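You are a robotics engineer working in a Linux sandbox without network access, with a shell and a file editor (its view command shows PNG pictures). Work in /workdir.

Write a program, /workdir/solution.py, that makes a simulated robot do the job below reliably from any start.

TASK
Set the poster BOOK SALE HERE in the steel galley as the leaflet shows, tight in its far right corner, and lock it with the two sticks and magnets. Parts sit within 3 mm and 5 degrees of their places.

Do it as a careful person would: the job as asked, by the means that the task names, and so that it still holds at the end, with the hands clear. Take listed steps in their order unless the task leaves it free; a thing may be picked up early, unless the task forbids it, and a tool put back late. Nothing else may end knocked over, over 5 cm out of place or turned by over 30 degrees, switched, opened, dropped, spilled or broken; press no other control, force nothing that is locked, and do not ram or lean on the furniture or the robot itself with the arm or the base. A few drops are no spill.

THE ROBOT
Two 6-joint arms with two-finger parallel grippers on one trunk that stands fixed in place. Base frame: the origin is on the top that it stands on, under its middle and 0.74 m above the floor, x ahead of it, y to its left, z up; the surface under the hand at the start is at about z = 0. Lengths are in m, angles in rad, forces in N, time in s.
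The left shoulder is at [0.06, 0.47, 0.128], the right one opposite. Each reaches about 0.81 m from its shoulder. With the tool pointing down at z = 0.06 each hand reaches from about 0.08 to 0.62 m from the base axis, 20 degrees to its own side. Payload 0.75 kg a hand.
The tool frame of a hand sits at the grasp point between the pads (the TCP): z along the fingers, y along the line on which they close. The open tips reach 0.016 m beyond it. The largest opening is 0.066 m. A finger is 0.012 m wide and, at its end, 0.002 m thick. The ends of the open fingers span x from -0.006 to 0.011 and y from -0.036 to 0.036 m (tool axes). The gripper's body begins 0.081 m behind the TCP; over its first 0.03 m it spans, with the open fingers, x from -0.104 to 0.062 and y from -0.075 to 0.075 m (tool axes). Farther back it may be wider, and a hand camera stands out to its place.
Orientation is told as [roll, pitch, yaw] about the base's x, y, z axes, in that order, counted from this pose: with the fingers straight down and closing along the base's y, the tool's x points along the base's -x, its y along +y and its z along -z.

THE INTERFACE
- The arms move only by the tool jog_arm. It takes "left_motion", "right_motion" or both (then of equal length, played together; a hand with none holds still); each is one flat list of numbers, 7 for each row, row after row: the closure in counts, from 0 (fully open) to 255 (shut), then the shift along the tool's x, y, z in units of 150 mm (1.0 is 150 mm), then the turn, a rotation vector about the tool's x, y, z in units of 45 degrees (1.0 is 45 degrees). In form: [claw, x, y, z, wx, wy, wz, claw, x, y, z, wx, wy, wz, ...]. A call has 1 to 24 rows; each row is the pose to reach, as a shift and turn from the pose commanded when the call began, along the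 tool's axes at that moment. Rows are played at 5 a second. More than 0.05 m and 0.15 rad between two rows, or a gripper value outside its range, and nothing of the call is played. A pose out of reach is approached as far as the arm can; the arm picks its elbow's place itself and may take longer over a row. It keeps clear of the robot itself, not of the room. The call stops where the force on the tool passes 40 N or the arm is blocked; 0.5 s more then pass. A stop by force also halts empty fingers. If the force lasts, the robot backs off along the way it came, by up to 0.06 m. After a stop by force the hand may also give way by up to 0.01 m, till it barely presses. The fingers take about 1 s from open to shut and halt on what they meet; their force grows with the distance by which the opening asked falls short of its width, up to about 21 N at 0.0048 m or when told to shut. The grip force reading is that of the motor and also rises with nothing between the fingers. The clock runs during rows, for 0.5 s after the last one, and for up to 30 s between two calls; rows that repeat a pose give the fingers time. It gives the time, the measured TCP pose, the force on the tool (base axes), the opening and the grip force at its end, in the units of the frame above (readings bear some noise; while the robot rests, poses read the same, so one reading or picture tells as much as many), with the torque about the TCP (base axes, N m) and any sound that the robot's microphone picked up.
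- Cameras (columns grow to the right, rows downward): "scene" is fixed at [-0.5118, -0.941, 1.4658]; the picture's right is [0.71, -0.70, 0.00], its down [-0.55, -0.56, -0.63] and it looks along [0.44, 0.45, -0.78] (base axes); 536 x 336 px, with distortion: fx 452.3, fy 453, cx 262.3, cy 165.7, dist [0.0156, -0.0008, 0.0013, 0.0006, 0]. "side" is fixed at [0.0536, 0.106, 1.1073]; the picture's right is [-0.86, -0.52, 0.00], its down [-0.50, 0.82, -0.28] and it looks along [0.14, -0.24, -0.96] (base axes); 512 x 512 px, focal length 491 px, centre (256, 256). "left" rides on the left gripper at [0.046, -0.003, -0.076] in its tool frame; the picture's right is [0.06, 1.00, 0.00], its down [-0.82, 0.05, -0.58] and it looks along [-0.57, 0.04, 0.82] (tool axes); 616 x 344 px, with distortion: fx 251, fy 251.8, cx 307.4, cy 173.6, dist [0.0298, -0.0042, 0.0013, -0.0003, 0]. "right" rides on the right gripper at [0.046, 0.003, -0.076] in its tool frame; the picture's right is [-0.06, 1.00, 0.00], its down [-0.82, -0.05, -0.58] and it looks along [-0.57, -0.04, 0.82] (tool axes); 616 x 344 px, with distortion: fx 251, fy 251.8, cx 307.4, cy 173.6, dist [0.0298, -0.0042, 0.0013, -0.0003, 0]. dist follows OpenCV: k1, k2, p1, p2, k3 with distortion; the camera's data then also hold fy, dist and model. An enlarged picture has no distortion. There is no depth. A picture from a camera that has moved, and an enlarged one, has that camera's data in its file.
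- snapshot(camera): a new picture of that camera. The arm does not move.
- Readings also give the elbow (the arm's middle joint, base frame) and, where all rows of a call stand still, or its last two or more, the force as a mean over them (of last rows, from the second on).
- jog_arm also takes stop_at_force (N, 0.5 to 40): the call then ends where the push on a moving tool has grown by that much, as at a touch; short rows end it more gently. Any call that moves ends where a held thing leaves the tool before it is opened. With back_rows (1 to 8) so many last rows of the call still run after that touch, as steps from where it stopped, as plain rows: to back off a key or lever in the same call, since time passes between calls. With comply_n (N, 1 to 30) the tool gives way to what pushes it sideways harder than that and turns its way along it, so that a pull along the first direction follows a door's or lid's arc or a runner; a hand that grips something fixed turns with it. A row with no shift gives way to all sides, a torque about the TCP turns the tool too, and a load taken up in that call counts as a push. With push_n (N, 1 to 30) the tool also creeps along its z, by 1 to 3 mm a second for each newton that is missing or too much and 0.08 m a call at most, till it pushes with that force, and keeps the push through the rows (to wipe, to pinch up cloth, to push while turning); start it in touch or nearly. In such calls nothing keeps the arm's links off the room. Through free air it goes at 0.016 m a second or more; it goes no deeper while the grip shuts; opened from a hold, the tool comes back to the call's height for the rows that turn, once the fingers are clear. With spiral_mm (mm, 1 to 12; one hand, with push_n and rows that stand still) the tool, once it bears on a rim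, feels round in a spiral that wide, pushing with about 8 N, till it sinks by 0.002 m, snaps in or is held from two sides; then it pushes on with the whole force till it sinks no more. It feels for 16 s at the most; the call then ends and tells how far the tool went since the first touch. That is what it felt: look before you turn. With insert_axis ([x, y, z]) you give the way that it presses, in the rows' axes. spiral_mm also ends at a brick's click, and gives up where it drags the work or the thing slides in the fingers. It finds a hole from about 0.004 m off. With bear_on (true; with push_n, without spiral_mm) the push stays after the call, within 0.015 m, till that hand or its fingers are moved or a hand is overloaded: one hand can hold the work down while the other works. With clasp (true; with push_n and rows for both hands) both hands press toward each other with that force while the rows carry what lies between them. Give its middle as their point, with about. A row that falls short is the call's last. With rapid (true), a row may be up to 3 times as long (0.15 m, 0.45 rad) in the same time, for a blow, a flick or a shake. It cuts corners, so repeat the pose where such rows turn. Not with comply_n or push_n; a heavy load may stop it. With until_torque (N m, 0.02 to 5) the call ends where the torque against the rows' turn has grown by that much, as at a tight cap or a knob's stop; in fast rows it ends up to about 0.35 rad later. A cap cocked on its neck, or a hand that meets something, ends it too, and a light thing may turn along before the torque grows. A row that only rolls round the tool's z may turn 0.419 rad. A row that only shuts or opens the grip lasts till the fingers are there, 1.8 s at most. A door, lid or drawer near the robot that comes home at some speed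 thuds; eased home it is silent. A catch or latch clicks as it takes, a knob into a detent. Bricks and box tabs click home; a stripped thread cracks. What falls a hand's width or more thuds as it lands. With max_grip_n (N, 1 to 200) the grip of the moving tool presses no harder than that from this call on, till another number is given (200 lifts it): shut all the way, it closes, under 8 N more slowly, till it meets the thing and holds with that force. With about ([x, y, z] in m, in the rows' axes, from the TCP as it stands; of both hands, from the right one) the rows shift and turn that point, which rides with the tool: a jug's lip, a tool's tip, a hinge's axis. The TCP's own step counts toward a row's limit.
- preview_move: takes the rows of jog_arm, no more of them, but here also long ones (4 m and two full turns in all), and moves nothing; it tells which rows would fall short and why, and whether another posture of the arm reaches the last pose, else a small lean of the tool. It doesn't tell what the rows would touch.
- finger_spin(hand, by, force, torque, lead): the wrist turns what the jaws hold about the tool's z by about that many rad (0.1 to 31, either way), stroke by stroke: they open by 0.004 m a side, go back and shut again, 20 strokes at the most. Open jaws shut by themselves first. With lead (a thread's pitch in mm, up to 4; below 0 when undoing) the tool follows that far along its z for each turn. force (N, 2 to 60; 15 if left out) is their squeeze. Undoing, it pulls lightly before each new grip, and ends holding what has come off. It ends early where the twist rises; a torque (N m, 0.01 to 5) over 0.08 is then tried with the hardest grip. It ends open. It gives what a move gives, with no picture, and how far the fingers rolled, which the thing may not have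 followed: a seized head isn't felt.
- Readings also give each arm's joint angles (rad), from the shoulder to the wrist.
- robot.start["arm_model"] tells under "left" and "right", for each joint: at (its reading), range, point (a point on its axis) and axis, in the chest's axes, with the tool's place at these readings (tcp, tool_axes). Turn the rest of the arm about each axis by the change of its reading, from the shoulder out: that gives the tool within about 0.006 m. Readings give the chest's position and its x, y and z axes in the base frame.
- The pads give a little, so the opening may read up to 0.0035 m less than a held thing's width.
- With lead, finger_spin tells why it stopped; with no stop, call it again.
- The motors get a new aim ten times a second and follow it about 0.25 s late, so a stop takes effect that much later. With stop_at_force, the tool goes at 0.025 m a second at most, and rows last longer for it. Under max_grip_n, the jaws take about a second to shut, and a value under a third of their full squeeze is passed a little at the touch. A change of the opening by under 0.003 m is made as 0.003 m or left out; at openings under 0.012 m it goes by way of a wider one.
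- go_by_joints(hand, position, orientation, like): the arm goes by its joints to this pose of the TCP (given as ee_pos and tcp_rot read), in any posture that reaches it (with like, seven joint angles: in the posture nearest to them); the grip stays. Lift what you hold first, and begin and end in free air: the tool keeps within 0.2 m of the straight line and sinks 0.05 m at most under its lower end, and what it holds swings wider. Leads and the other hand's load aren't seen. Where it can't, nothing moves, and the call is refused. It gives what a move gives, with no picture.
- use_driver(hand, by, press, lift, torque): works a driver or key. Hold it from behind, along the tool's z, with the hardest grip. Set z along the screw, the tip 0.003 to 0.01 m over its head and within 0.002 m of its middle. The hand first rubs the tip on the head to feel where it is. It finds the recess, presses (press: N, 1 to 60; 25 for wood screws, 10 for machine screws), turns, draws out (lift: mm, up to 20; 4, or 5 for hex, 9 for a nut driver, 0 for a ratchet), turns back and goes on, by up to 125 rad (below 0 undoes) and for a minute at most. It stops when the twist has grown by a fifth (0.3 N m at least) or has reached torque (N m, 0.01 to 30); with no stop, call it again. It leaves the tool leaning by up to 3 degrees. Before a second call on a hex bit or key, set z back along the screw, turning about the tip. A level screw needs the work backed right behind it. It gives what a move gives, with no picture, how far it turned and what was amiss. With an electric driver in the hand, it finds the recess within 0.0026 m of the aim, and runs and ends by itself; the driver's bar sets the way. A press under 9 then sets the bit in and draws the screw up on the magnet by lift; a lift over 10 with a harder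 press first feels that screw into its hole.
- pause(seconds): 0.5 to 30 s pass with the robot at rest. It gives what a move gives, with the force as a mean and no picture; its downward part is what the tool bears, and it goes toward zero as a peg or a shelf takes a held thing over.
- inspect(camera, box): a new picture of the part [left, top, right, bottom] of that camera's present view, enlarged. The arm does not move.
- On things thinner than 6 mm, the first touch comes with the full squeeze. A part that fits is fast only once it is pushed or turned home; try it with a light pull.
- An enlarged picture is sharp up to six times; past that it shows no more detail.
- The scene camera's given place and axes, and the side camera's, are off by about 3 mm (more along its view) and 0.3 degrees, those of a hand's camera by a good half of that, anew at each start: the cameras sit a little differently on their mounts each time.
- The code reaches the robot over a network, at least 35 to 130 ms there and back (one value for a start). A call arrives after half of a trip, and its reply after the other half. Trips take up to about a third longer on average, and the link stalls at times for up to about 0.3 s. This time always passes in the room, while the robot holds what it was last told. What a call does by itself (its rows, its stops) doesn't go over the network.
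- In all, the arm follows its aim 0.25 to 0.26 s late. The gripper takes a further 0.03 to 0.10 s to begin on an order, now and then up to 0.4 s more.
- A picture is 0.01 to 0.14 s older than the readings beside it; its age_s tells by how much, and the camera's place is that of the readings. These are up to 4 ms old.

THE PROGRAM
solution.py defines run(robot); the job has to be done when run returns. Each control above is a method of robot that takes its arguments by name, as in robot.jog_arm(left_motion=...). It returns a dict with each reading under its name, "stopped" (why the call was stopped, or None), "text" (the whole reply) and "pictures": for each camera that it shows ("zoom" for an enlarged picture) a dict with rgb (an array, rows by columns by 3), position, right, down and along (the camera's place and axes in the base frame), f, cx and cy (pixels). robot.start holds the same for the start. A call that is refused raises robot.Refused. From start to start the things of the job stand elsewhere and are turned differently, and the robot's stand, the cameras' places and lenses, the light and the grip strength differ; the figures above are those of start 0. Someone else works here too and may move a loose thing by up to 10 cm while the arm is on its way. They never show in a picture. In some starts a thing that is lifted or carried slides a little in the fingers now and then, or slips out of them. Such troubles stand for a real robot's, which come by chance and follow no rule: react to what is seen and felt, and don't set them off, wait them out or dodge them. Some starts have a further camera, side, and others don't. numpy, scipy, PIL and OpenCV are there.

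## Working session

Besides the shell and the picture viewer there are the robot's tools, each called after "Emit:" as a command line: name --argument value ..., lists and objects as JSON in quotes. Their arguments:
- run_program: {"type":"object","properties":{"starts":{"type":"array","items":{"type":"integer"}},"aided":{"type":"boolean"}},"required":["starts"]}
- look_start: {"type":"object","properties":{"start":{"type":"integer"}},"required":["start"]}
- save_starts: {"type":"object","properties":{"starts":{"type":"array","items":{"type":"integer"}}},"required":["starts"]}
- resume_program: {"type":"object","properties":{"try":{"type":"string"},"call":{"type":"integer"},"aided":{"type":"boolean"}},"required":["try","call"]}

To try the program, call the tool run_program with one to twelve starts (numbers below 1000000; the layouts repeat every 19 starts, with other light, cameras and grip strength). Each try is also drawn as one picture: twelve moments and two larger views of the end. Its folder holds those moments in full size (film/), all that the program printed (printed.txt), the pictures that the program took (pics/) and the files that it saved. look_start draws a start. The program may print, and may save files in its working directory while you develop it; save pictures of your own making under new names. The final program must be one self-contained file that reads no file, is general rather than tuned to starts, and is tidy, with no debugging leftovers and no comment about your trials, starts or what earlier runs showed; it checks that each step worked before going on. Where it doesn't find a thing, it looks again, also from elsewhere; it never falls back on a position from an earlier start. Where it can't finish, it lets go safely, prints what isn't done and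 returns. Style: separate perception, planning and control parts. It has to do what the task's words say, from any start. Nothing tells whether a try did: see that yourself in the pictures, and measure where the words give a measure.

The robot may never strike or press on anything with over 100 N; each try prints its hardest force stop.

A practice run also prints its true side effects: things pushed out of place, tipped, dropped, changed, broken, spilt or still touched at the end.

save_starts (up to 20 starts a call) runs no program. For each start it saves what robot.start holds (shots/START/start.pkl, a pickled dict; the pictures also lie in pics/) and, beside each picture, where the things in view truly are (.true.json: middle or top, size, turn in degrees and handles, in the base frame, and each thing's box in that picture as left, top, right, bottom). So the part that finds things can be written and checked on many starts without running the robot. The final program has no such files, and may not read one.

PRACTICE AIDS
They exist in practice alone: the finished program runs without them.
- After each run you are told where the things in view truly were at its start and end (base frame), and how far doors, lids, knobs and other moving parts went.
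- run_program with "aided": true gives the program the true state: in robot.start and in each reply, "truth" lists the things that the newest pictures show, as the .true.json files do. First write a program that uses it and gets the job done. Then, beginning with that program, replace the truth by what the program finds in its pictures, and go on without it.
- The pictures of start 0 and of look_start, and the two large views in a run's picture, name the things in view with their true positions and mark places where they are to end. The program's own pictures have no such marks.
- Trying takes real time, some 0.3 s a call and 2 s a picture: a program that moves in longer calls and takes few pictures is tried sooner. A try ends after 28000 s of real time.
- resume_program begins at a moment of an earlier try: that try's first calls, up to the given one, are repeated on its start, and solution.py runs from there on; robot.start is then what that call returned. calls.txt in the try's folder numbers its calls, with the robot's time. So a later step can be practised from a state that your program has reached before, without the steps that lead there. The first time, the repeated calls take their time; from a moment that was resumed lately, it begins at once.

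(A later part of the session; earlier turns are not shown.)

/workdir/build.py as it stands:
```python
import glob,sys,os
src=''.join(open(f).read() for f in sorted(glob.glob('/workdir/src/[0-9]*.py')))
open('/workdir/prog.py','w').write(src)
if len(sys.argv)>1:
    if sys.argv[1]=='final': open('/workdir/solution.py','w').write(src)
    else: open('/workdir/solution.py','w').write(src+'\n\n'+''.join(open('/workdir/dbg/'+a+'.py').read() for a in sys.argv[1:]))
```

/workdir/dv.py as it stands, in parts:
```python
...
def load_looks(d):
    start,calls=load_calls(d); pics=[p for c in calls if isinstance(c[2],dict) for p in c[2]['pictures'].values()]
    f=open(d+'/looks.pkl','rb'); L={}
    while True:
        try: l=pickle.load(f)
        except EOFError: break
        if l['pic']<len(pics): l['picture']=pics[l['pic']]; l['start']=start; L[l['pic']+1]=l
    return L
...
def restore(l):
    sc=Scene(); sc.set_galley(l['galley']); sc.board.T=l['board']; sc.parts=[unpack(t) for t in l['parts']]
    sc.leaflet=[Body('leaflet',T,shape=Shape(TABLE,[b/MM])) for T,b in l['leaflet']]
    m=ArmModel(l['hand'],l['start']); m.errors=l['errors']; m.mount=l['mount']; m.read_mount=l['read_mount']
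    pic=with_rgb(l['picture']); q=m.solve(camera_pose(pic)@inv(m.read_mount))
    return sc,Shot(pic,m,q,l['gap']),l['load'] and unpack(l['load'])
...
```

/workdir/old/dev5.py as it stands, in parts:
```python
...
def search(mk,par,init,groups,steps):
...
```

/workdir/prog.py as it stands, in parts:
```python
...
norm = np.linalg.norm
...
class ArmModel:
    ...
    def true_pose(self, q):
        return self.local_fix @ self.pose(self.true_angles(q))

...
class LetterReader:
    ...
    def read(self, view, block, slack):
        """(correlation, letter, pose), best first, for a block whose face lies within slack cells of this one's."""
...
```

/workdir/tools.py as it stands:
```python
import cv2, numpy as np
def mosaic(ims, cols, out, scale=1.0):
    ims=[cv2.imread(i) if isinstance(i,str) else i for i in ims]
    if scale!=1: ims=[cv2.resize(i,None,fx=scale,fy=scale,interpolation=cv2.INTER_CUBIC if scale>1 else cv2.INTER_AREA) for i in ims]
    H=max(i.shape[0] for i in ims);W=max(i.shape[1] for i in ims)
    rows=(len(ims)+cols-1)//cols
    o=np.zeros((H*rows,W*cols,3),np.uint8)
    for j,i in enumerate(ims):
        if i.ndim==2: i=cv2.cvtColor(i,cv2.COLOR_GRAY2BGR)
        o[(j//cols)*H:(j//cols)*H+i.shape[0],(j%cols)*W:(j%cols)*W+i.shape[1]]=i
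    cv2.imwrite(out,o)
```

```bash
cd /workdir; cat dbg/rec.py | head -60; cat dv.py | head -50; cat t12.py | head -50
```

```text
import os as _os, pickle as _pk, time as _time, traceback as _tb
np.set_printoptions(precision=1, suppress=True, linewidth=200)
class Recorder:
    def __init__(s, robot):
        s.r=robot; s.Refused=robot.Refused; s.start=robot.start; s.f=open('calls.pkl','wb'); s.n=0; s.npic=0; s.t=0
        _pk.dump({k:v for k,v in robot.start.items() if k!='pictures'}|{'pictures':{c:{k:v for k,v in p.items() if k!='rgb'} for c,p in robot.start['pictures'].items()}},s.f)
    def __getattr__(s, name):
        def call(**kw):
            s.n+=1
            try: r=getattr(s.r,name)(**kw)
            except s.Refused as e:
                _pk.dump((name,kw,str(e)),s.f); raise
            s.t=r.get('t',s.t)
            c={k:v for k,v in r.items() if k!='pictures'}
            c['pictures']={cam:{k:v for k,v in p.items() if k!='rgb'}|{'sum':int(p['rgb'].sum())} for cam,p in (r.get('pictures') or {}).items()}
            s.npic+=len(c['pictures'])
            _pk.dump((name,kw,c),s.f); s.f.flush()
            return r
        return call
REC=None
LOG=open('log.txt','w') if 'runs' in _os.getcwd() else None
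def say(*a):
    print(f'[{REC.n} p{REC.npic} t{REC.t:.0f}]' if REC else '',*a,file=LOG,flush=True)
_run=run
def run(robot):
    global REC
    REC=Recorder(robot); t0=_time.time()
    try: _run(REC)
    except Exception: _tb.print_exc(); print(_tb.format_exc()[-900:])
    print('wall %.0f cpu %.0f calls %d pics %d MB %d'%(_time.time()-t0,_time.process_time(),REC.n,REC.npic,__import__('resource').getrusage(0).ru_maxrss/1024))
_follow=Arm.follow
def follow(s,poses,gap=None,force=None,pace=0.042):
    d=offset(poses[-1],s.pose)
    _follow(s,poses,gap,force,pace)
    say('   follow',s.hand[0],d[:3]*1e3,'to',apply(poses[-1],FINGERTIP)*1e3,'miss',s.miss(poses[-1])*1e3,'rot %.1f'%(norm(offset(poses[-1],s.pose)[3:])/DEG),'F' if force is not None else '','gap %.1f'%(s.gap*1e3))
Arm.follow=follow
import os
os.environ['OPENBLAS_NUM_THREADS']='1'
import subprocess,pickle,json,time,sys
subprocess.run(['python','/workdir/build.py'])
from prog import *
import prog
from tools import mosaic
def tilt_of(T): return np.arccos(np.clip(T[2,2],-1,1))
np.set_printoptions(precision=2,suppress=True,linewidth=170)
def truth(s): return json.load(open(f'/workdir/shots/{s%19}/pics/000_side.true.json'))['things']
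def kind_of(n):
    return n.split()[1].upper() if 'block' in n else 'strip' if 'strip' in n else 'side stick' if 'side' in n else 'foot stick' if 'foot' in n else 'magnet' if 'magnet' in n else None
def draw(view,bodies,others=(),scale=2,tint=True):
    im=cv2.resize(np.clip(view.rgb[:,:,::-1]*1.25,0,255).astype(np.uint8),None,fx=scale,fy=scale,interpolation=cv2.INTER_CUBIC)
    if tint: im[cv2.resize(view.free,None,fx=scale,fy=scale,interpolation=cv2.INTER_NEAREST)==0,0]=90
    if not bodies: return im
    e=expected_edges(view,bodies,list(others))
    if len(e.owner):
        d,w,t=match_edges(view,e,3)
        hit=(np.minimum(w*2,1)*np.exp(-0.5*d**2)).max(1)
        for u,h in zip(e.pixels,hit): cv2.circle(im,tuple(((u+.5)*scale*8-4).astype(int).tolist()),int(5+1.5*scale),(0,255,0) if h>.5 else (0,0,255),-1,cv2.LINE_AA,3)
    for b in bodies:
        if b.kind in SHAPES: cv2.putText(im,b.kind[:5],tuple((view.project(b.centre)*scale+[8,-8]).astype(int).tolist()),0,0.25*scale+.1,(255,255,255),1)
    return im
import glob
def load_calls(d):
    f=open(d+'/calls.pkl','rb'); start=pickle.load(f); calls=[]
    while True:
        try: calls.append(pickle.load(f))
        except EOFError: break
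    files=sorted(glob.glob(d+'/pics/*.png'))
    files=[x for x in files if x.endswith(('_left.png','_right.png'))]
    n=sum(len(c[2]['pictures']) for c in calls if isinstance(c[2],dict))
    files=files[len(files)-n:] if len(files)>=n else files
    i=0
    for c in calls:
        if isinstance(c[2],dict):
            for p in c[2]['pictures'].values(): p['file']=files[i] if i<len(files) else None; i+=1
    return start,calls
def with_rgb(p):
    p=dict(p); p['rgb']=cv2.imread(p['file'])[:,:,::-1].copy(); assert int(p['rgb'].sum())==p['sum']; return p
class End(BaseException): pass
class Replay:
    class Refused(Exception): pass
    def __init__(s,d,until=10**9,strict=True): s.start,s.calls=load_calls(d); s.n=0; s.until=until; s.npic=0; s.t=0; s.strict=strict
    def __getattr__(s,name):
        def call(**kw):
            while not s.strict and s.n<len(s.calls) and name=='snapshot' and s.calls[s.n][0]!=name: s.n+=1
            if s.n>=min(s.until,len(s.calls)): raise End()
            if s.calls[s.n][0]!=name:
# t12.py run... : replay the looks of a run through the present perception, carrying the scene along where no action lies between
from dv import *
for r in sys.argv[1:]:
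    L=load_looks(glob.glob('runs/'+r)[0]); t=time.time(); print('==',r); sl=leaflet_steps()
    for n,l in L.items():
        sc,shot,load=restore(l); before={p:p.T for p in sc.parts}; T0=load and load.T; v=shot.view()
        if load: sc.measure_load(v,shot.model.true_pose(shot.q),load)
        sc.observe(v); out=[]
        out+=['GONE '+desc(p) for p in before if p not in sc.parts]+['NEW '+desc(p) for p in sc.parts if p not in before]
        out+=['MOVED %s %s'%(desc(p),(offset(p.T,T)*[1e3,1e3,1e3,57,57,57]).round()) for p,T in before.items() if p in sc.parts and norm(offset(p.T,T)*[1,1,1,.03,.03,.03])>(0.003 if sc.in_galley(p.centre) else 0.007)]
        if load and (load.score<0.75 or norm(offset(load.T,T0)*[1,1,1,.05,.05,.05])>0.004 or load.kind=='magnet'): out.append('LOAD %s %s s%.2f'%(load.kind,(offset(load.T,T0)*[1e3,1e3,1e3,57,57,57]).round(1),load.score))
        if out: print(n,*out)
```

```bash
cd /workdir; cat src/4_vision.py
```

```text
# ======================================================================================
# Perception: one picture
# ======================================================================================

def camera_pose(picture):
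    axes = np.array([picture["right"], picture["down"], picture["along"]]).T
    return frame(orthonormal(axes), picture["position"])


def classify(rgb):
    """Which pixels have the colour of which material."""
    r, g, b = np.moveaxis((rgb + 3) / (rgb + 3).sum(-1, keepdims=True), -1, 0)
    grey = (np.abs(g - (r + b) / 2) < 0.035) & (r - b < 0.07) & (b - r < 0.09)
    green = (g - r > 0.05) & (g - b > 0.015)
    return {STEEL: grey & ~green, BOARD: green, INK: grey,
            WOOD: (r - b > 0.085) & (r - g < 0.15) & (b > 0.16),
            RED: (r - g > 0.2) & (g - b < 0.035),
            BROWN: (g < 0.326) & (r - g > 0.07) & (r - g < 0.3) & (g - b > 0.025),
            BLUE: b - r > 0.18,
            YELLOW: (b < 0.175) & (r - g < 0.14) & (g - b > 0.18)}


class View:
    """A hand camera's picture, its pose T, and the part of it that the fingers leave free."""

    def __init__(self, picture, mount, gap):
        self.rgb = cv2.GaussianBlur(picture["rgb"].astype(np.float32), (0, 0), 0.7)
        self.focal = np.array([picture["f"], picture.get("fy", picture["f"])])
        self.centre = np.array([picture["cx"], picture["cy"]]) - 0.5
        self.distortion = np.array(picture.get("dist", np.zeros(5)), float)
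        self.size = np.array(self.rgb.shape[1::-1])
        self.T = mount
        self.free = np.ones(self.rgb.shape[:2], np.uint8)
        for rings in on_both_fingers(FINGER_RINGS, gap):
            for i in range(len(rings) - 1):
                hull = self.outline(rings[i:i + 2].reshape(-1, 3))
                cv2.fillConvexPoly(self.free, hull, 0)
                cv2.polylines(self.free, [hull], True, 0, 6 if i == 0 else 16)

    @property
    def eye(self):
        return self.T[:3, 3]

    def project(self, points):
        local = (np.asarray(points) - self.eye) @ self.T[:3, :3]
        depth = np.maximum(local[..., 2], 1e-3)
        x, y = np.clip(local[..., 0] / depth, -2.5, 2.5), np.clip(local[..., 1] / depth, -2.5, 2.5)
        k1, k2, p1, p2 = self.distortion[:4]
        r2 = x * x + y * y
        k = 1 + r2 * (k1 + r2 * k2)
        return np.stack([x * k + 2 * p1 * x * y + p2 * (r2 + 2 * x * x),
                         y * k + 2 * p2 * x * y + p1 * (r2 + 2 * y * y)], -1) * self.focal + self.centre

    def on_level(self, pixels, z):
        """Where the rays through these pixels meet the height z."""
        K = np.array([[self.focal[0], 0, self.centre[0]], [0, self.focal[1], self.centre[1]], [0, 0, 1]])
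        xy = cv2.undistortPoints(np.asarray(pixels, float).reshape(-1, 1, 2), K, self.distortion).reshape(-1, 2)
        rays = np.c_[xy, np.ones(len(xy))] @ self.T[:3, :3].T
        return self.eye + rays * (z - self.eye[2]) / np.minimum(rays[:, 2:], -1e-3)

    def sample(self, pixels):
        pixels = pixels.astype(np.float32)
        return cv2.remap(self.rgb, pixels[..., 0], pixels[..., 1], cv2.INTER_LINEAR)

    def sees(self, pixels, margin=3):
        inside = ((pixels >= margin) & (pixels < self.size - 1 - margin)).all(-1)
        index = np.where(inside[..., None], pixels + 0.5, 0).astype(int)
        return inside & (self.free[index[..., 1], index[..., 0]] > 0)

    def pixels_per_mm(self, point):
        return self.focal[0] * MM / norm(point - self.eye)

    def outline(self, points):
        return cv2.convexHull(self.project(points).round().astype(np.int32))

    def silhouette(self, bodies):
        mask = np.zeros_like(self.free)
        for body in bodies:
            for corners in body.corners().reshape(-1, 8, 3):
                if ((corners - self.eye) @ self.T[:3, 2]).min() > 0.02:
                    cv2.fillConvexPoly(mask, self.outline(corners), 1)
        return mask

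    def share_seen(self, body, others=()):
        """How much of the body's upper half lies in the picture, hidden neither by the fingers nor by others."""
        points = apply(body.T, body.shape.edges[::5, 0])
        points = points[points[:, 2] > points[:, 2].min() + 0.4 * np.ptp(points[:, 2])]
        seen = self.sees(self.project(points))
        reach = 1 - 3 * MM / norm(points - self.eye, axis=1)
        return np.mean(seen & (cast_rays(self.eye, points, others)[0] > reach)) if seen.any() else 0.0

    def sharpness(self, point):
        """Pixels per mm on a level surface, in its most foreshortened direction."""
        return self.pixels_per_mm(point) * max(unit(self.eye - point)[2], 0.05)

    def colour_share(self, body, others):
        """How much of what should show of the body has the colour that it should."""
        points = apply(body.T, body.shape.core)
        pixels = self.project(points)
        far, material, _ = cast_rays(self.eye, points, [body])
        seen = self.sees(pixels) & (far < cast_rays(self.eye, points, others)[0]) & (material != STEEL)
        colours = classify(self.sample(pixels[None])[0])
        return sum((colours[each] & seen & (material == each)).sum() for each in colours) / max(seen.sum(), 1)

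    def from_above(self, z, cell, region=(-0.04, 0.64, -0.68, 0.68)):
        """The picture laid out on the height z: points, their colours, and which of them are seen."""
        x, y = np.meshgrid(np.arange(*region[:2], cell), np.arange(*region[2:], cell), indexing="ij")
        points = np.stack([x, y, np.full_like(x, z)], -1)
        pixels, rays = self.project(points), unit(points - self.eye)
        seen = self.sees(pixels, 1) & (rays @ self.T[:3, 2] > 0.2) & (rays[..., 2] < -0.5)
        return points, self.sample(pixels), seen


def cast_rays(eye, points, bodies):
    """The first box on each ray: how far it is (1 at the point), its material, and the z of its face's normal."""
    rays = (points - eye).astype(np.float32)
    far, material, up = np.full(len(rays), 9.0), np.full(len(rays), TABLE), np.ones(len(rays))
    for body in bodies:
        R = body.T[:3, :3]
        origin, local = (eye - body.centre) @ R, (rays @ R.astype(np.float32)).T
        inverse = 1 / np.where(np.abs(local) < 1e-9, 1e-9, local)
        for (low, high), colour in body.shape.faces:
            a, b = (low - origin)[:, None] * inverse, (high - origin)[:, None] * inverse
            entries = np.minimum(a, b)
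            entry = entries.max(0)
            hit = np.flatnonzero((entry < np.maximum(a, b).min(0)) & (entry < far) & (entry > 0))
            axis = entries[:, hit].argmax(0)
            far[hit], material[hit] = entry[hit], colour
            up[hit] = -np.sign(inverse[axis, hit]) * R[2, axis]
        for rise in np.array([3, 2, 1, 0.1]) * MM if body.shape.letter else ():
            entry = (body.shape.boxes[0, 1, 2] + rise - origin[2]) * inverse[2]
            hit = (entry < far) & (entry > 0) & body.shape.inked(origin[:2, None] + entry * local[:2])
            far[hit], material[hit] = entry[hit], INK
    return far, material, up


def clearance(part, others):
    """How far the part could sink till it met something; below zero if it lies too deep."""
    points = apply(part.T, part.shape.core)
    far = cast_rays(part.centre + 4 * EZ, points, others)[0]
    return min(4 * (far.min() - 1), points[:, 2].min()) - SKIN


def expected_edges(view, bodies, others):
    """The bodies' edge samples that should show, with the material and facing inside and outside of each."""
    columns = []
    for i, body in enumerate(bodies):
        edges = body.shape.edges @ body.T[:3, :3].T
        edges[:, 0] += body.centre
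        facing = np.einsum("nij,nj->ni", edges[:, 2:], unit(view.eye - edges[:, 0]))
        rim = (facing[:, 0] > 0) != (facing[:, 1] > 0)
        k = np.where(body.shape.is_ink, rim, facing.max(1) > 0.03) & view.sees(view.project(edges[:, 0]))
        columns.append((np.full(k.sum(), i), edges[k], rim[k], body.shape.is_ink[k]))
    owner, edges, rim, ink = (np.concatenate(column) for column in zip(*columns))
    points = edges[:, 0]
    outward = unit(np.cross(points - view.eye, edges[:, 1]))
    outward *= np.where((outward * (edges[:, 2] + edges[:, 3])).sum(1) < 0, -1, 1)[:, None]
    distance = norm(points - view.eye, axis=1)
    step = np.clip(1.8 * distance / view.focal[0], 0.5 * MM, 1.5 * MM)
    beside = np.vstack([points - step[:, None] * outward, points + step[:, None] * outward])
    far, material, up = (a.reshape(2, -1) for a in cast_rays(view.eye, beside, [*bodies, *others]))
    depth = (far - 1) * distance
    own = np.array([body.shape.material for body in bodies])[owner]
    flush = (material[0] == material[1]) & (np.abs(up[0] - up[1]) < 0.5) & (np.abs(depth[0] - depth[1]) < 5 * MM)
    k = (depth.max(0) > -2 * step - MM) & (material[0] == np.where(ink, INK, own))
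    k &= np.where((material == INK).any(0), (material == WOOD).any(0), True)
    k &= ~(flush & (rim | (up[0] > 0.5)))
    points, pixels = points[k], view.project(points[k])
    along = unit(view.project(points + 1e-4 * edges[k, 1]) - pixels)
    across = np.c_[-along[:, 1], along[:, 0]]
    across *= np.sign((across * (view.project(points + 1e-4 * outward[k]) - pixels)).sum(1))[:, None]
    lengthwise = np.array([body.T[:3, 0] for body in bodies])[owner[k]]
    return SimpleNamespace(owner=owner[k], points=points, pixels=pixels, along=along, across=across,
                           material=material[:, k], up=up[:, k], is_end=np.abs((lengthwise * edges[k, 1]).sum(1)) < 0.5)


def match_edges(view, edges, reach):
    """For each expected edge, the four likeliest steps of colour across it: their distances and weights."""
    steps = np.arange(-int(reach) - 3, int(reach) + 4)
    line = edges.pixels[:, None] + steps[None, :, None] * edges.across[:, None]
    rgb = np.mean([view.sample(line + side * edges.along[:, None]) for side in (-1.3, 0, 1.3)], 0) + 4
    seen = view.sees(line, 1)
    light = rgb.sum(2)
    chroma = rgb / light[..., None]
    inner, outer = CHROMA[edges.material]
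    change = chroma[:, 4:] - chroma[:, :-4]
    toward = (change * unit(outer - inner)[:, None]).sum(2)
    by_colour = np.clip(toward / (0.35 * norm(outer - inner, axis=1)[:, None] + 0.004), 0, 1)
    by_colour *= toward > 0.6 * norm(change, axis=2)

    # Where both sides have much the same colour, the brightness tells: tops are brighter than sides, and ink is dark.
    same, ink, up = edges.material[0] == edges.material[1], edges.material == INK, edges.up
    plain = same | np.isin(edges.material, (WOOD, TABLE)).all(0)
    sign = np.where(np.abs(up[0] - up[1]) > 0.5, np.sign(up[1] - up[0]), -1 * (same & (up[0] > 0.5)))
    sign = np.where(ink.any(0), 1.0 * ink[0] - ink[1], sign * (same | ~plain) * (edges.material[0] != RED))[:, None]
    brighter = (light[:, 4:] - light[:, :-4]) / (light[:, 4:] + light[:, :-4])
    brighter = np.where(sign == 0, np.abs(brighter), sign * brighter)
    stray = np.maximum(norm(chroma[:, 4:] - outer[:, None], axis=2) * ~ink[1, :, None],
                       norm(chroma[:, :-4] - inner[:, None], axis=2) * ~ink[0, :, None])
    allowed = 0.05 + 0.35 * norm(np.where(ink[0, :, None], outer, inner) - 1 / 3, axis=1)[:, None]
    by_light = np.clip(brighter / np.where(plain, 0.06, 0.15)[:, None], 0, 1) * np.clip(2 - 1.3 * stray / allowed, 0, 1)
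    by_light *= (plain | np.isin(edges.material, (WOOD, INK, BROWN)).all(0))[:, None]
    by_colour *= ~(plain | ink.any(0))[:, None]

    fitting = np.maximum(by_light, by_colour) * (seen[:, :-4] & seen[:, 4:])
    slope = norm(rgb[:, 3:-1] - rgb[:, 1:-3], axis=2)
    before, here, after = slope[:, :-2], slope[:, 1:-1], slope[:, 2:]
    weight = ((here >= before) & (here > after)) * fitting[:, 1:-1] * here / (here + 10)
    fraction = np.clip(0.5 * (before - after) / np.minimum(before - 2 * here + after, -1e-6), -1, 1)
    best = np.argsort(-weight, axis=1)[:, :4]
    return (np.take_along_axis(steps[3:-3] + fraction, best, 1), np.take_along_axis(weight, best, 1),
            np.where(plain, 0.5, 1.0))


def fit(view, bodies, others, reaches, prior=None, means=None):
    """Moves the camera and the bodies onto the picture's edges, searching so many pixels far in turn.

    prior is the joint covariance of the camera's and the bodies' poses about their means; without
    it the camera stays. Gives the joint covariance after the fit, and for each body how many edge
    samples show, what share of them was found, and how many of those lie at its ends.
    """
    things = [view, *bodies]
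    means = means or [thing.T for thing in things]
    if prior is None:
        prior = block_diag(1e-14 * np.eye(6), *[body.cov for body in bodies])
    information = stiffness = np.linalg.inv(prior)
    count = found = ends = np.zeros(len(bodies))
    for reach in reaches:
        edges = expected_edges(view, bodies, others)
        if len(edges.owner) == 0:
            break
        distances, weights, trust = match_edges(view, edges, reach)
        slope = np.stack([((view.project(edges.points + 1e-5 * axis) - edges.pixels) * edges.across).sum(1) / 1e-5
                          for axis in np.eye(3)], 1)
        J = np.zeros((len(slope), len(prior)))
        J[:, :6] = -np.c_[slope, np.cross(edges.points - view.eye, slope)]
        for i, body in enumerate(bodies):
            k = edges.owner == i
            J[k, 6 * i + 6:6 * i + 12] = np.c_[slope[k], np.cross(edges.points[k] - body.centre, slope[k])]
        pull = stiffness @ np.concatenate([offset(thing.T, mean) for thing, mean in zip(things, means)])
        change = np.zeros(len(prior))
        for width in np.geomspace(max(reach / 2, 0.8), max(reach / 8, 0.6), 6):
            likely = weights * np.exp(-0.5 * ((distances - (J @ change)[:, None]) / width) ** 2)
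            total = likely.sum(1)
            weight = trust * total / (total + 0.1) / (1 + 0.25 * width ** 2)
            information = stiffness + (J.T * weight) @ J
            aim = (likely * distances).sum(1) / np.maximum(total, 1e-9)
            change = np.linalg.solve(information, J.T @ (weight * aim) - pull)
        for thing, part in zip(things, change.reshape(-1, 6)):
            thing.T = moved(thing.T, part)
        hit = (np.minimum(2 * weights, 1) * np.exp(-0.5 * (distances - (J @ change)[:, None]) ** 2)).max(1)
        count, found, ends = (np.bincount(edges.owner, trust * w, len(bodies)) for w in (1, hit, hit * edges.is_end))
    cov = np.linalg.inv(information)
    return SimpleNamespace(cov=cov, covs=[cov[i:i + 6, i:i + 6] for i in range(6, len(cov), 6)],
                           count=count, score=found / np.maximum(count, 1e-9), ends=ends)


def measure_mount(views):
    """The shift of the camera in the tool frame that puts the open fingers' outlines where they show."""
    back = np.arange(2, 28, 2.0)[:, None]
    outer, inner = np.array([0.196, 0.458, -1]), np.array([-0.344, 0.092, -1])
    points = np.vstack([[7.36, 5.27, 16] + back * outer, [-1.68, 0, 16] + back * inner]) * MM
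    directions = np.repeat([outer, inner], len(back), 0)
    is_outer = np.tile(np.arange(len(points)) < len(back), 2)
    steps, shifts = np.arange(-14, 14.1, 0.25), []
    for view, gap in views:
        at = np.vstack(on_both_fingers(points, gap))
        pixels = view.project(at)
        along = unit(view.project(np.vstack(on_both_fingers(points + 1e-4 * directions, gap))) - pixels)
        across = np.c_[-along[:, 1], along[:, 0]]
        across *= np.where(is_outer, -np.sign(across[:, 1]), -np.sign(across[:, 0] * at[:, 1]))[:, None]
        light = view.sample(pixels[:, None] + steps[None, :, None] * across[:, None]).sum(2)
        rise = np.maximum(light[:, 4:] - light[:, :-4], 0)
        contrast = rise / (light[:, 4:] + light[:, :-4] + 30)
        near = rise ** 2 * (np.abs(np.arange(rise.shape[1]) - contrast.argmax(1)[:, None]) <= 8)
        distance = near @ steps[2:-2] / np.maximum(near.sum(1), 1e-9)
        J = np.stack([((view.project(at - 1e-5 * axis) - pixels) * across).sum(1) / 1e-5 for axis in np.eye(3)], 1)
        weight = clear = 1.0 * (contrast.max(1) > 0.1)
        for _ in range(10):
            shift = np.linalg.solve((J.T * weight) @ J + 1e4 * np.eye(3), J.T @ (weight * distance))
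            weight = clear / (1 + ((distance - J @ shift) / 0.5) ** 2)
        shifts.append(shift)
    return np.median(shifts, 0)


def find_galley(views):
    """The rough pose of the grey tray on the green board, and how well it fits there."""
    cell, evidence = 4 * MM, 0.0
    for view in views:
        points, rgb, seen = view.from_above(FLOOR_Z + 4 * MM, cell)
        colours = classify(rgb)
        evidence = evidence + seen * (1.0 * colours[STEEL] - colours[BOARD])
    evidence = np.clip(evidence, -1, 1).astype(np.float32)
    grid = np.stack(np.meshgrid(*[np.arange(-42, 43) * cell] * 2, indexing="ij"), -1)
    half = np.array([DEPTH + WALL, WIDTH + 2 * WALL]) * MM / 2
    best = (-np.inf, None)
    for yaw in np.arange(-21, 22, 3) * DEG:
        outside = (np.abs(grid @ expm(yaw * EZ)[:2, :2]) - half).max(-1)
        pattern = np.where(outside < 0, 1.0, -2.0 * (outside < 24 * MM)).astype(np.float32)
        match = cv2.GaussianBlur(cv2.filter2D(evidence, -1, pattern, borderType=cv2.BORDER_CONSTANT), (0, 0), 1)
        i, j = np.unravel_index(match.argmax(), match.shape)
        if match[i, j] > best[0]:
            corner = frame(p=[half[0] - WALL * MM, WALL * MM - half[1], 0])
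            best = (match[i, j], planar([*points[i, j, :2], FLOOR_Z], yaw) @ corner)
    return best[1], best[0] / np.abs(pattern).sum()


class LetterReader:
    """Reads a block's letter by correlation with every letter at every turn."""

    CELL, HALF, TURNS = 1.5, 17, 36

    def __init__(self):
        face = [np.array([(-14.5, -20.5), (14.5, -20.5), (14.5, 20.5), (-14.5, 20.5)])]
        self.turns = np.arange(self.TURNS) * 2 * np.pi / self.TURNS
        self.faces = np.array([self._paint(face, turn).ravel() for turn in self.turns])
        letters = -np.array([[cv2.GaussianBlur(self._paint(glyph_rings(letter), turn), (0, 0), 0.7).ravel()
                              for letter in GLYPHS] for turn in self.turns])
        faces = self.faces[:, None]
        letters -= (letters * faces).sum(2, keepdims=True) / faces.sum(2, keepdims=True)
        self.letters = letters * faces / np.sqrt((letters ** 2 * faces).sum(2, keepdims=True))

    def _paint(self, rings, turn):
        return paint([ring @ expm(turn * EZ)[:2, :2].T for ring in rings], self.CELL, self.HALF)

    def read(self, view, block, slack):
        """(correlation, letter, pose), best first, for a block whose face lies within slack cells of this one's."""
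        ticks = np.arange(-self.HALF - slack, self.HALF + slack + 1) * self.CELL * MM
        x, y = np.meshgrid(ticks, ticks)
        pixels = view.project(apply(block, np.stack([x, y, np.full_like(x, 10 * MM)], -1)))
        seen = view.sees(pixels, 1)
        if seen.sum() < 100:
            return []
        woodiness = view.sample(pixels) @ np.float32([1, 0, -0.6])
        woodiness = np.where(seen, woodiness - woodiness[seen].mean(), 0)
        side = 2 * self.HALF + 1
        windows = np.lib.stride_tricks.sliding_window_view(woodiness, (side, side)).reshape(-1, side * side)
        area = self.faces.sum(1)
        energy = windows ** 2 @ self.faces.T - (windows @ self.faces.T) ** 2 / area + 40 * area
        match = (windows @ self.letters.reshape(-1, side * side).T).reshape(len(windows), self.TURNS, -1)
        match /= np.sqrt(energy)[..., None]
        readings = []
        for i, letter in enumerate(GLYPHS):
            best = match[..., i].max(0).argmax()
            for turn in (best, (best + self.TURNS // 2) % self.TURNS):
                window = match[:, turn, i].argmax()
                row, column = np.array(divmod(window, 2 * slack + 1)) - slack
                pose = block @ planar(np.array([column, row, 0]) * self.CELL * MM, self.turns[turn])
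                readings.append((match[window, turn, i], letter, pose))
        return sorted(readings, key=lambda reading: -reading[0])

    def correlation(self, view, block):
        return max((match for match, letter, pose in self.read(view, block.T, 0)
                    if letter == block.kind and pose[:3, 0] @ block.T[:3, 0] > 0.99), default=0.0)


READER = LetterReader()


def fit_alone(view, body, others, within=4):
    """Fits one body, searching so many mm far, and notes its score; tells how much was found of its ends."""
    scale = view.pixels_per_mm(body.centre)
    result = fit(view, [body], others, (3 + within * scale, 2 + within * scale / 2, 3))
    body.cov, body.score = result.covs[0], result.score[0]
    return result.ends[0]


def find_blocks(view, known, others):
    """The blocks with their letter up that are not among the known bodies."""
    points, rgb, seen = view.from_above(27 * MM, 2 * MM)
    colours = classify(rgb)
    ink, wood = ((colours[material] & seen).astype(np.uint8) for material in (INK, WOOD))
    ink &= 1 - cv2.morphologyEx(ink, cv2.MORPH_OPEN, np.ones((9, 9), np.uint8))
    disc = cv2.getStructuringElement(cv2.MORPH_ELLIPSE, (19, 19)).astype(np.float32)
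    ink, wood = (cv2.filter2D(mask.astype(np.float32), -1, disc / disc.sum()) for mask in (ink, wood))
    blocky = np.minimum(ink, 1.5 * wood) + 0.3 * np.minimum(ink + wood, 1) * (ink > 0.1)
    blocky = cv2.GaussianBlur(blocky, (0, 0), 2)
    peaks = (blocky == cv2.dilate(blocky, np.ones((11, 11)))) & (blocky > 0.33) & seen
    found = []
    for point in points[peaks][np.argsort(-blocky[peaks])]:
        if any(body.shape.letter and norm((body.centre - point)[:2]) < 0.022 for body in known + found):
            continue
        block = identify_block(view, point - 10 * MM * EZ, known + others + found)
        if block:
            found.append(block)
    return found


def identify_block(view, point, others):
    readings = READER.read(view, frame(p=point), 7)
    if not readings or readings[0][0] < 0.35:
        return None
    if readings[0][0] < 0.72:
        face = apply(readings[0][2], 10 * MM * EZ)
        for azimuth in np.arange(6) * np.pi / 3:
            R = expm(0.35 * np.array([np.cos(azimuth), np.sin(azimuth), 0]))
            readings += READER.read(view, frame(R, face - 10 * MM * R[:, 2]), 3)[:4]
        readings.sort(key=lambda reading: -reading[0])
    best, merit = None, 1.25
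    for match, letter, pose in readings[:4]:
        if match < max(0.5, readings[0][0] - 0.12):
            break
        block = Body(letter, pose, spread(8, 10, 12, 8))
        fit_alone(view, block, others)
        match = READER.correlation(view, block)
        whole = view.share_seen(block, others) > 0.8 and view.colour_share(block, others) > 0.5
        if whole and min(match, block.score) > 0.55 and match + block.score > merit:
            best, merit = block, match + block.score
    return best


def slide_to_ends(view, body, others, within):
    """Slides a bar along itself to where its colour is; tells whether it had to."""
    half, up = body.shape.size[0] / 2, np.abs(body.T[2, :3]).argmax()
    top = body.centre + body.T[:3, up] * np.sign(body.T[2, up]) * body.shape.size[up] / 2
    run = np.arange(-half - within, half + within, MM)
    points = top + run[:, None] * body.T[:3, 0]
    pixels = view.project(points)
    seen = view.sees(pixels, 1) & (cast_rays(view.eye, points, others)[0] > 0.98)
    seen &= (np.abs(run) < half) | (cast_rays(view.eye, points, [body])[0] > 8)
    weight = np.minimum(norm(np.gradient(pixels, axis=0), axis=1), 2)
    evidence = seen * weight * (2.0 * classify(view.sample(pixels[None])[0])[body.shape.material] - 1)
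    covered = np.convolve(evidence, np.ones(round(2 * half / MM)), "valid")
    shifts = (np.arange(len(covered)) - len(covered) // 2) * MM
    best = (covered - 50 * np.abs(shifts)).argmax()
    if covered[best] < covered[len(covered) // 2] + 6:
        return False
    along = np.r_[body.T[:3, 0], 0, 0, 0]
    body.T, body.cov = shifted(body.T, shifts[best] * along[:3]), body.cov + np.outer(along, along) * (4 * MM) ** 2
    return True


def find_coloured(view, known, others):
    """The strips, sticks and magnets that are not among the known bodies."""
    colours, found = classify(view.rgb), []
    unexplained = view.free & (1 - cv2.dilate(view.silhouette(known), np.ones((7, 7), np.uint8)))
    for kind in ("side stick", "foot stick", "strip", "magnet"):
        coloured = colours[SHAPES[kind].material] & (view.free > 0)
        mask = cv2.morphologyEx(coloured & unexplained, cv2.MORPH_OPEN, np.ones((3, 3), np.uint8))
        for points in patches(view, mask, kind):
            body = identify_patch(view, kind, points, coloured, known + others + found)
            if body and not any(other.kind == kind and overlap(other, body) for other in found):
                found.append(body)
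    return found


def find_tumbled(view, letter, known, board):
    """A block that lies on its side or face, sought where edges show on what should be bare ground."""
    columns, rows = np.meshgrid(np.arange(1, view.size[0], 3), np.arange(1, view.size[1], 3))
    ground = view.on_level(np.c_[columns.ravel(), rows.ravel()], 0)
    _, material, up = cast_rays(view.eye, ground, known)
    label = np.where(np.isin(material, (TABLE, BOARD, STEEL)) & (up > 0.5), material + 1, 0)
    near_board = (np.abs(apply(inv(board.T), ground)) < BOARD_SHAPE.size / 2 + 10 * MM)[:, :2].all(1)
    near_robot = (norm(ground[:, None, :2] - COLUMNS[:, :2], axis=2) < COLUMNS[:, 2] + 8 * MM).any(1)
    label[(norm(ground - view.eye, axis=1) > 0.33) | near_robot | (near_board & (material == TABLE))] = 0
    label = cv2.resize(label.reshape(rows.shape).astype(np.uint8), tuple(view.size), interpolation=cv2.INTER_NEAREST)
    label, square = label * view.free, np.ones((9, 9), np.uint8)
    bare = (cv2.erode(label, square) == cv2.dilate(label, square)) & (label > 0)
    slope = norm(np.gradient(view.rgb, axis=(0, 1)), axis=(0, 3)) / (norm(view.rgb, axis=2) + 40)
    edges = cv2.morphologyEx(((slope > 0.035) & bare).astype(np.uint8), cv2.MORPH_CLOSE, np.ones((13, 13), np.uint8))
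    mask = np.zeros_like(edges)
    for contour in cv2.findContours(edges, cv2.RETR_EXTERNAL, cv2.CHAIN_APPROX_SIMPLE)[0]:
        cv2.fillConvexPoly(mask, cv2.convexHull(contour), 1)
    blocks = [identify_patch(view, letter, points, mask > 0, known) for points in patches(view, mask, letter)]
    return max(filter(None, blocks), key=lambda block: block.score, default=None)


def patches(view, mask, kind):
    """The mask's patches that are about as large as such a part, each as points at its height."""
    count, labels = cv2.connectedComponents(mask)
    for label in range(1, count):
        pixels = np.argwhere(labels == label)[:, ::-1]
        if len(pixels) >= 60:
            points = view.on_level(pixels[::1 + len(pixels) // 400], 17 * MM)
            scale = view.pixels_per_mm(points.mean(0))
            if scale > 0.45 and 0.3 < len(pixels) * (MM / scale) ** 2 / np.prod(SHAPES[kind].size[:2]) < 8:
                yield points


def overlap(a, b):
    return (np.abs(apply(inv(a.T), b.centre)) < a.shape.size / 2 + [0, 4 * MM, 15 * MM]).all()


def identify_patch(view, kind, points, mask, others):
    """The part of that kind, lying any way, that best explains a patch; a block only with its letter not up."""
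    shape, middle = SHAPES[kind], points.mean(0)
    direction = np.linalg.svd(points[:, :2] - middle[:2], full_matrices=False)[2][0]
    if shape.is_bar:
        ups, turns = [EZ, EY], [0]
    elif shape.letter:
        ups, turns = shape.ups[shape.ups[:, 2] < 0.9], np.arange(12) * np.pi / 6
    else:
        ups, turns = shape.ups, np.arange(6) * np.pi / 6
    ticks = np.linspace(-0.6, 0.6, 45) * shape.size.max()
    grid = middle + np.array([(x, y, 0) for x in ticks for y in ticks if np.hypot(x, y) < ticks[-1]])
    grid = grid[view.sees(view.project(grid))]
    columns, rows = view.project(grid).round().astype(int).T
    marked = mask[rows, columns]

    def drawn(body):
        return ~np.isin(cast_rays(view.eye, grid, [body])[1], (TABLE, STEEL))

    def agreement(body):
        return (drawn(body) & marked).sum() / max((drawn(body) | marked).sum(), 1)

    guesses = []
    for up, turn in itertools.product(ups, turns):
        R = expm((np.arctan2(direction[1], direction[0]) + turn) * EZ) @ turn_toward(up, EZ)
        body = Body(kind, frame(R, middle), spread(8, 6, 6, 10))
        if shape.is_bar:
            slide_to_ends(view, body, others, 50 * MM)
        elif drawn(body).any():
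            body.T = shifted(body.T, middle - grid[drawn(body)].mean(0))
        guesses.append(body)
    best, merit = None, 1.1
    for body in sorted(guesses, key=agreement, reverse=True)[:24 if shape.letter else 10]:
        fit_alone(view, body, others, 5)
        total = body.score + agreement(body) + 0.05 * (not body.is_tumbled)
        total -= np.clip(abs(clearance(body, others)) / (40 * MM) - 0.1, 0, 0.2) * (not shape.is_bar)
        if shape.letter:
            total += view.colour_share(body, others) - 1
        if body.score > 0.45 and total > merit and view.share_seen(body, others) > (0.45 if shape.is_bar else 0.8):
            best, merit = body, total
    return best
```

```bash
cd /workdir; sed -n 50,90p dv.py; cat > mg2.py <<'E'
# mg2.py runs... : magnet set-downs: error along the tool's forward direction, load offset, height miss
from dv import *
import re
def vec(s): return np.array(s.split(),float)
for d in sys.argv[1:]:
    LK=load_looks(d)
    L=open(d+'/log.txt').read().split('\n'); plan=''
    for i,l in enumerate(L):
        if ' plan ' in l: plan=l
        if 'magnet FETCH' in plan and ' F gap' in l:
            m=re.search(r'miss \[([^\]]*)\]',l); lo=re.search(r'miss \[([^\]]*)\]',L[i-1])
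            pre=[x for x in L[:i] if ' look ' in x][-1]; post=[x for x in L[i:] if ' look ' in x][0]
            ld=re.search(r'load \[([^\]]*)\]',pre); n=int(re.search(r' p(\d+)',pre).group(1))-1
            sc,shot,load=restore(LK[n]); T=shot.model.true_pose(shot.q); f=-T[:3,0]*[1,1,0]; f/=norm(f)
            e=np.r_[vec(' '.join(post.split(';')[-2].split()[1:3])),0]
            print(d[5:],n,plan.split('plan the ')[1][:4],'nudge' if 'gap 16' in plan else 'first',shot.model.hand if hasattr(shot.model,'hand') else '', 'fwd',f[:2].round(),'lean',plan.split('lean')[1].split()[0],'err fwd %.1f'%(e@f),'lowmiss fwd %.1f'%(vec(lo.group(1))@f),'endmiss fwd %.1f z %.1f'%(vec(m.group(1))@f,vec(m.group(1))[2]-2),'load',vec(ld.group(1)))
E
python mg2.py runs/014_*
```

```text
            if s.calls[s.n][0]!=name:
                if s.strict: print('diverged at',s.n); raise End()
                return s.last
            n,k,r=s.calls[s.n]; s.n+=1
            if isinstance(r,str): raise s.Refused(r)
            r=dict(r); r['pictures']={c:with_rgb(p) for c,p in r['pictures'].items()}; s.npic+=len(r['pictures'])
            if name!='snapshot': s.last=r; s.t=r['t']
            return r
        return call
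def compare(scene,s,verbose=False):
    T=[t for t in truth(s) if kind_of(t['name'])]; used=[]; errs=[]; out=[]
    for t in T:
        k=kind_of(t['name']); c=[p for p in scene.parts if p.kind==k and norm(p.centre-t['centre'])<0.03]
        if not c: out.append(f"MISSING {k} {t['centre']} tilt {t['tilt']}"); continue
        p=min(c,key=lambda p:norm(p.centre-t['centre'])); used.append(p); per=360 if k in GLYPHS and k!='O' else 180
        dy=(yaw_of(p.T)/DEG-t['yaw']+per/2)%per-per/2; e=(p.centre-t['centre'])*1e3; errs.append(np.r_[e,dy if abs(dy)<90 else 0])
        if verbose or norm(e)>9 or abs(dy)>6 or abs(tilt_of(p.T)/DEG-t['tilt'])>4: out.append(f"{k} e={e.round(1)} dyaw={dy:.0f} tilt {tilt_of(p.T)/DEG:.0f}/{t['tilt']} sc {p.score:.2f}")
    errs=np.array(errs)
    print(s,'mean',errs.mean(0),'sd',errs.std(0),'extra',[(p.kind,(p.centre*1e3).round().astype(int).tolist(),round(tilt_of(p.T)/DEG)) for p in scene.parts if p not in used]); 
    for o in out: print('    ',o)
def load_looks(d):
    start,calls=load_calls(d); pics=[p for c in calls if isinstance(c[2],dict) for p in c[2]['pictures'].values()]
    f=open(d+'/looks.pkl','rb'); L={}
    while True:
        try: l=pickle.load(f)
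        except EOFError: break
        if l['pic']<len(pics): l['picture']=pics[l['pic']]; l['start']=start; L[l['pic']+1]=l
    return L
def unpack(t):
    b=Body(t[0],t[1],t[2]); b.belief=t[3]; b.score=t[4]; b.sharpest=t[5] if len(t)>5 else 1; return b
def restore(l):
    sc=Scene(); sc.set_galley(l['galley']); sc.board.T=l['board']; sc.parts=[unpack(t) for t in l['parts']]
    sc.leaflet=[Body('leaflet',T,shape=Shape(TABLE,[b/MM])) for T,b in l['leaflet']]
    m=ArmModel(l['hand'],l['start']); m.errors=l['errors']; m.mount=l['mount']; m.read_mount=l['read_mount']
    pic=with_rgb(l['picture']); q=m.solve(camera_pose(pic)@inv(m.read_mount))
    return sc,Shot(pic,m,q,l['gap']),l['load'] and unpack(l['load'])
def redo(l):
    sc,shot,load=restore(l); v=shot.view(); tool=shot.model.true_pose(shot.q); extra=[]
    if load: 
        free=v.free.copy(); sc.measure_load(v,tool,load)
    sc.observe(v)
014_start1 122 foot first left fwd [-1.  1.] lean -14 err fwd -0.3 lowmiss fwd 0.3 endmiss fwd 0.1 z 2.7 load [ 0.9 -0.2 -0.9]
014_start1 140 side first left fwd [-0. -1.] lean -14 err fwd 0.1 lowmiss fwd -0.1 endmiss fwd -1.3 z 2.9 load [ 0.4  0.1 -1.7]
014_start11 145 foot first right fwd [-0. -1.] lean -0 err fwd 1.2 lowmiss fwd 0.8 endmiss fwd 0.5 z 1.5 load [ 1.1  0.2 -0.3]
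014_start11 148 side first left fwd [ 1. -0.] lean -0 err fwd 0.2 lowmiss fwd -0.2 endmiss fwd -0.3 z 2.6 load [-0.1  0.4  2.9]
014_start13 128 foot first right fwd [0. 1.] lean -0 err fwd -0.3 lowmiss fwd 2.1 endmiss fwd 4.6 z 6.3 load [-0.2  0.   0. ]
014_start13 132 side first left fwd [0. 1.] lean -14 err fwd 0.0 lowmiss fwd 0.3 endmiss fwd 3.0 z 2.7 load [-0.8  0.1 -0.8]
014_start15 121 foot first right fwd [1. 1.] lean -0 err fwd 1.7 lowmiss fwd 0.1 endmiss fwd -1.1 z 1.7 load [ 1.6  0.  -1.1]
014_start15 123 foot nudge right fwd [0. 1.] lean -0 err fwd 0.2 lowmiss fwd 0.3 endmiss fwd -0.4 z 0.5 load [ 2.5 -0.  -1.4]
014_start15 126 side first left fwd [ 1. -1.] lean -7 err fwd 0.6 lowmiss fwd -0.2 endmiss fwd -0.3 z 1.5 load [-0.1  0.1 -0.4]
014_start16 135 foot first right fwd [-1.  1.] lean -0 err fwd -0.8 lowmiss fwd 0.1 endmiss fwd 2.2 z 1.7 load [-2.1  0.2 -2.3]
014_start16 138 side first left fwd [ 1. -0.] lean 21 err fwd 2.1 lowmiss fwd 1.0 endmiss fwd 0.1 z 2.8 load [-0.2 -0.2 -1.1]
014_start17 136 foot first right fwd [0. 1.] lean -0 err fwd -1.6 lowmiss fwd -0.9 endmiss fwd -1.2 z 1.6 load [-0.6  0.2 -1.3]
014_start17 138 foot nudge right fwd [0. 1.] lean -0 err fwd -0.9 lowmiss fwd 0.1 endmiss fwd -0.4 z 0.4 load [-1.4 -0.  -0.9]
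014_start17 142 side first left fwd [-1.  0.] lean -14 err fwd -0.3 lowmiss fwd 0.4 endmiss fwd -0.5 z 1.9 load [ 1.2 -0.1 -0.2]
014_start18 118 foot first right fwd [1. 1.] lean -0 err fwd -1.1 lowmiss fwd -0.9 endmiss fwd -1.2 z 2.5 load [-2.3 -0.2 -0.7]
014_start18 120 foot nudge right fwd [-0.  1.] lean -0 err fwd 0.3 lowmiss fwd -0.1 endmiss fwd 0.2 z 0.2 load [-3.2  0.1 -1. ]
014_start18 123 side first left fwd [0. 1.] lean -14 err fwd 0.6 lowmiss fwd 0.5 endmiss fwd 2.6 z 3.2 load [ 0.1  0.1 -1.9]
014_start19 137 foot first right fwd [-0.  1.] lean -0 err fwd 0.2 lowmiss fwd -0.6 endmiss fwd 0.6 z 0.9 load [ 0.4  0.1 -1.8]
014_start19 140 side first left fwd [-1. -0.] lean -21 err fwd -1.5 lowmiss fwd -0.1 endmiss fwd -1.6 z 1.9 load [ 0.1  0.5 -0.9]
014_start21 126 foot first left fwd [1. 0.] lean -0 err fwd -0.1 lowmiss fwd -0.4 endmiss fwd -1.6 z 1.5 load [ 0.5  0.  -1. ]
014_start21 132 side first left fwd [-1. -0.] lean -28 err fwd -4.2 lowmiss fwd -0.1 endmiss fwd -1.7 z 1.5 load [0.6 0.1 0.4]
014_start21 136 side nudge left fwd [-1. -0.] lean -0 err fwd 0.7 lowmiss fwd -0.2 endmiss fwd -0.4 z -0.2 load [ 0.3  0.2 -1.4]
014_start23 152 foot first right fwd [-0.  1.] lean -0 err fwd 1.3 lowmiss fwd -0.1 endmiss fwd 0.5 z 0.7 load [ 2.6 -0.1 -1.9]
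014_start23 155 side first left fwd [-0.  1.] lean -7 err fwd 0.4 lowmiss fwd -0.6 endmiss fwd 2.0 z 1.8 load [ 2.2  0.1 -1.8]
014_start33 150 foot first right fwd [ 1. -0.] lean -0 err fwd -1.3 lowmiss fwd 0.3 endmiss fwd -1.7 z 1.6 load [ 0.4  0.3 -0.3]
014_start33 156 foot nudge right fwd [-0. -1.] lean -0 err fwd -0.2 lowmiss fwd 0.4 endmiss fwd -0.4 z 0.0 load [-0.1  0.2 -0.6]
014_start33 159 side first left fwd [0. 1.] lean -14 err fwd 0.4 lowmiss fwd 0.1 endmiss fwd 0.9 z 3.2 load [2.  0.1 0.3]
014_start33 172 side first left fwd [-1.  0.] lean -7 err fwd 0.1 lowmiss fwd -0.4 endmiss fwd -2.3 z 6.5 load [ 2.7  0.3 -6.5]
014_start9 140 foot first right fwd [ 1. -1.] lean -0 err fwd -1.5 lowmiss fwd 0.0 endmiss fwd -1.5 z 1.4 load [-1.   0.  -0.4]
014_start9 144 foot nudge right fwd [0. 1.] lean -0 err fwd 4.9 lowmiss fwd 0.1 endmiss fwd 0.7 z 0.1 load [-2.9  0.  -0.9]
014_start9 159 foot nudge right fwd [-0.  1.] lean -0 err fwd 2.7 lowmiss fwd -0.1 endmiss fwd 1.0 z -0.1 load [-0.3 -0.1 -0.3]
014_start9 161 foot nudge right fwd [-0.  1.] lean -0 err fwd 2.6 lowmiss fwd 0.2 endmiss fwd 0.8 z 0.0 load [-2.   0.1 -1.1]
014_start9 183 foot nudge right fwd [0. 1.] lean -0 err fwd 1.1 lowmiss fwd -0.0 endmiss fwd 1.6 z 0.3 load [-0.6 -0.   0.6]
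014_start9 192 side first left fwd [-0.  1.] lean -14 err fwd -0.1 lowmiss fwd 0.3 endmiss fwd 1.1 z 2.4 load [ 0.9  0.1 -2.5]
014_start9 196 side nudge left fwd [-1.  0.] lean -7 err fwd -1.2 lowmiss fwd -0.1 endmiss fwd -1.0 z 0.1 load [-1.1 -0.1 -1.8]
```

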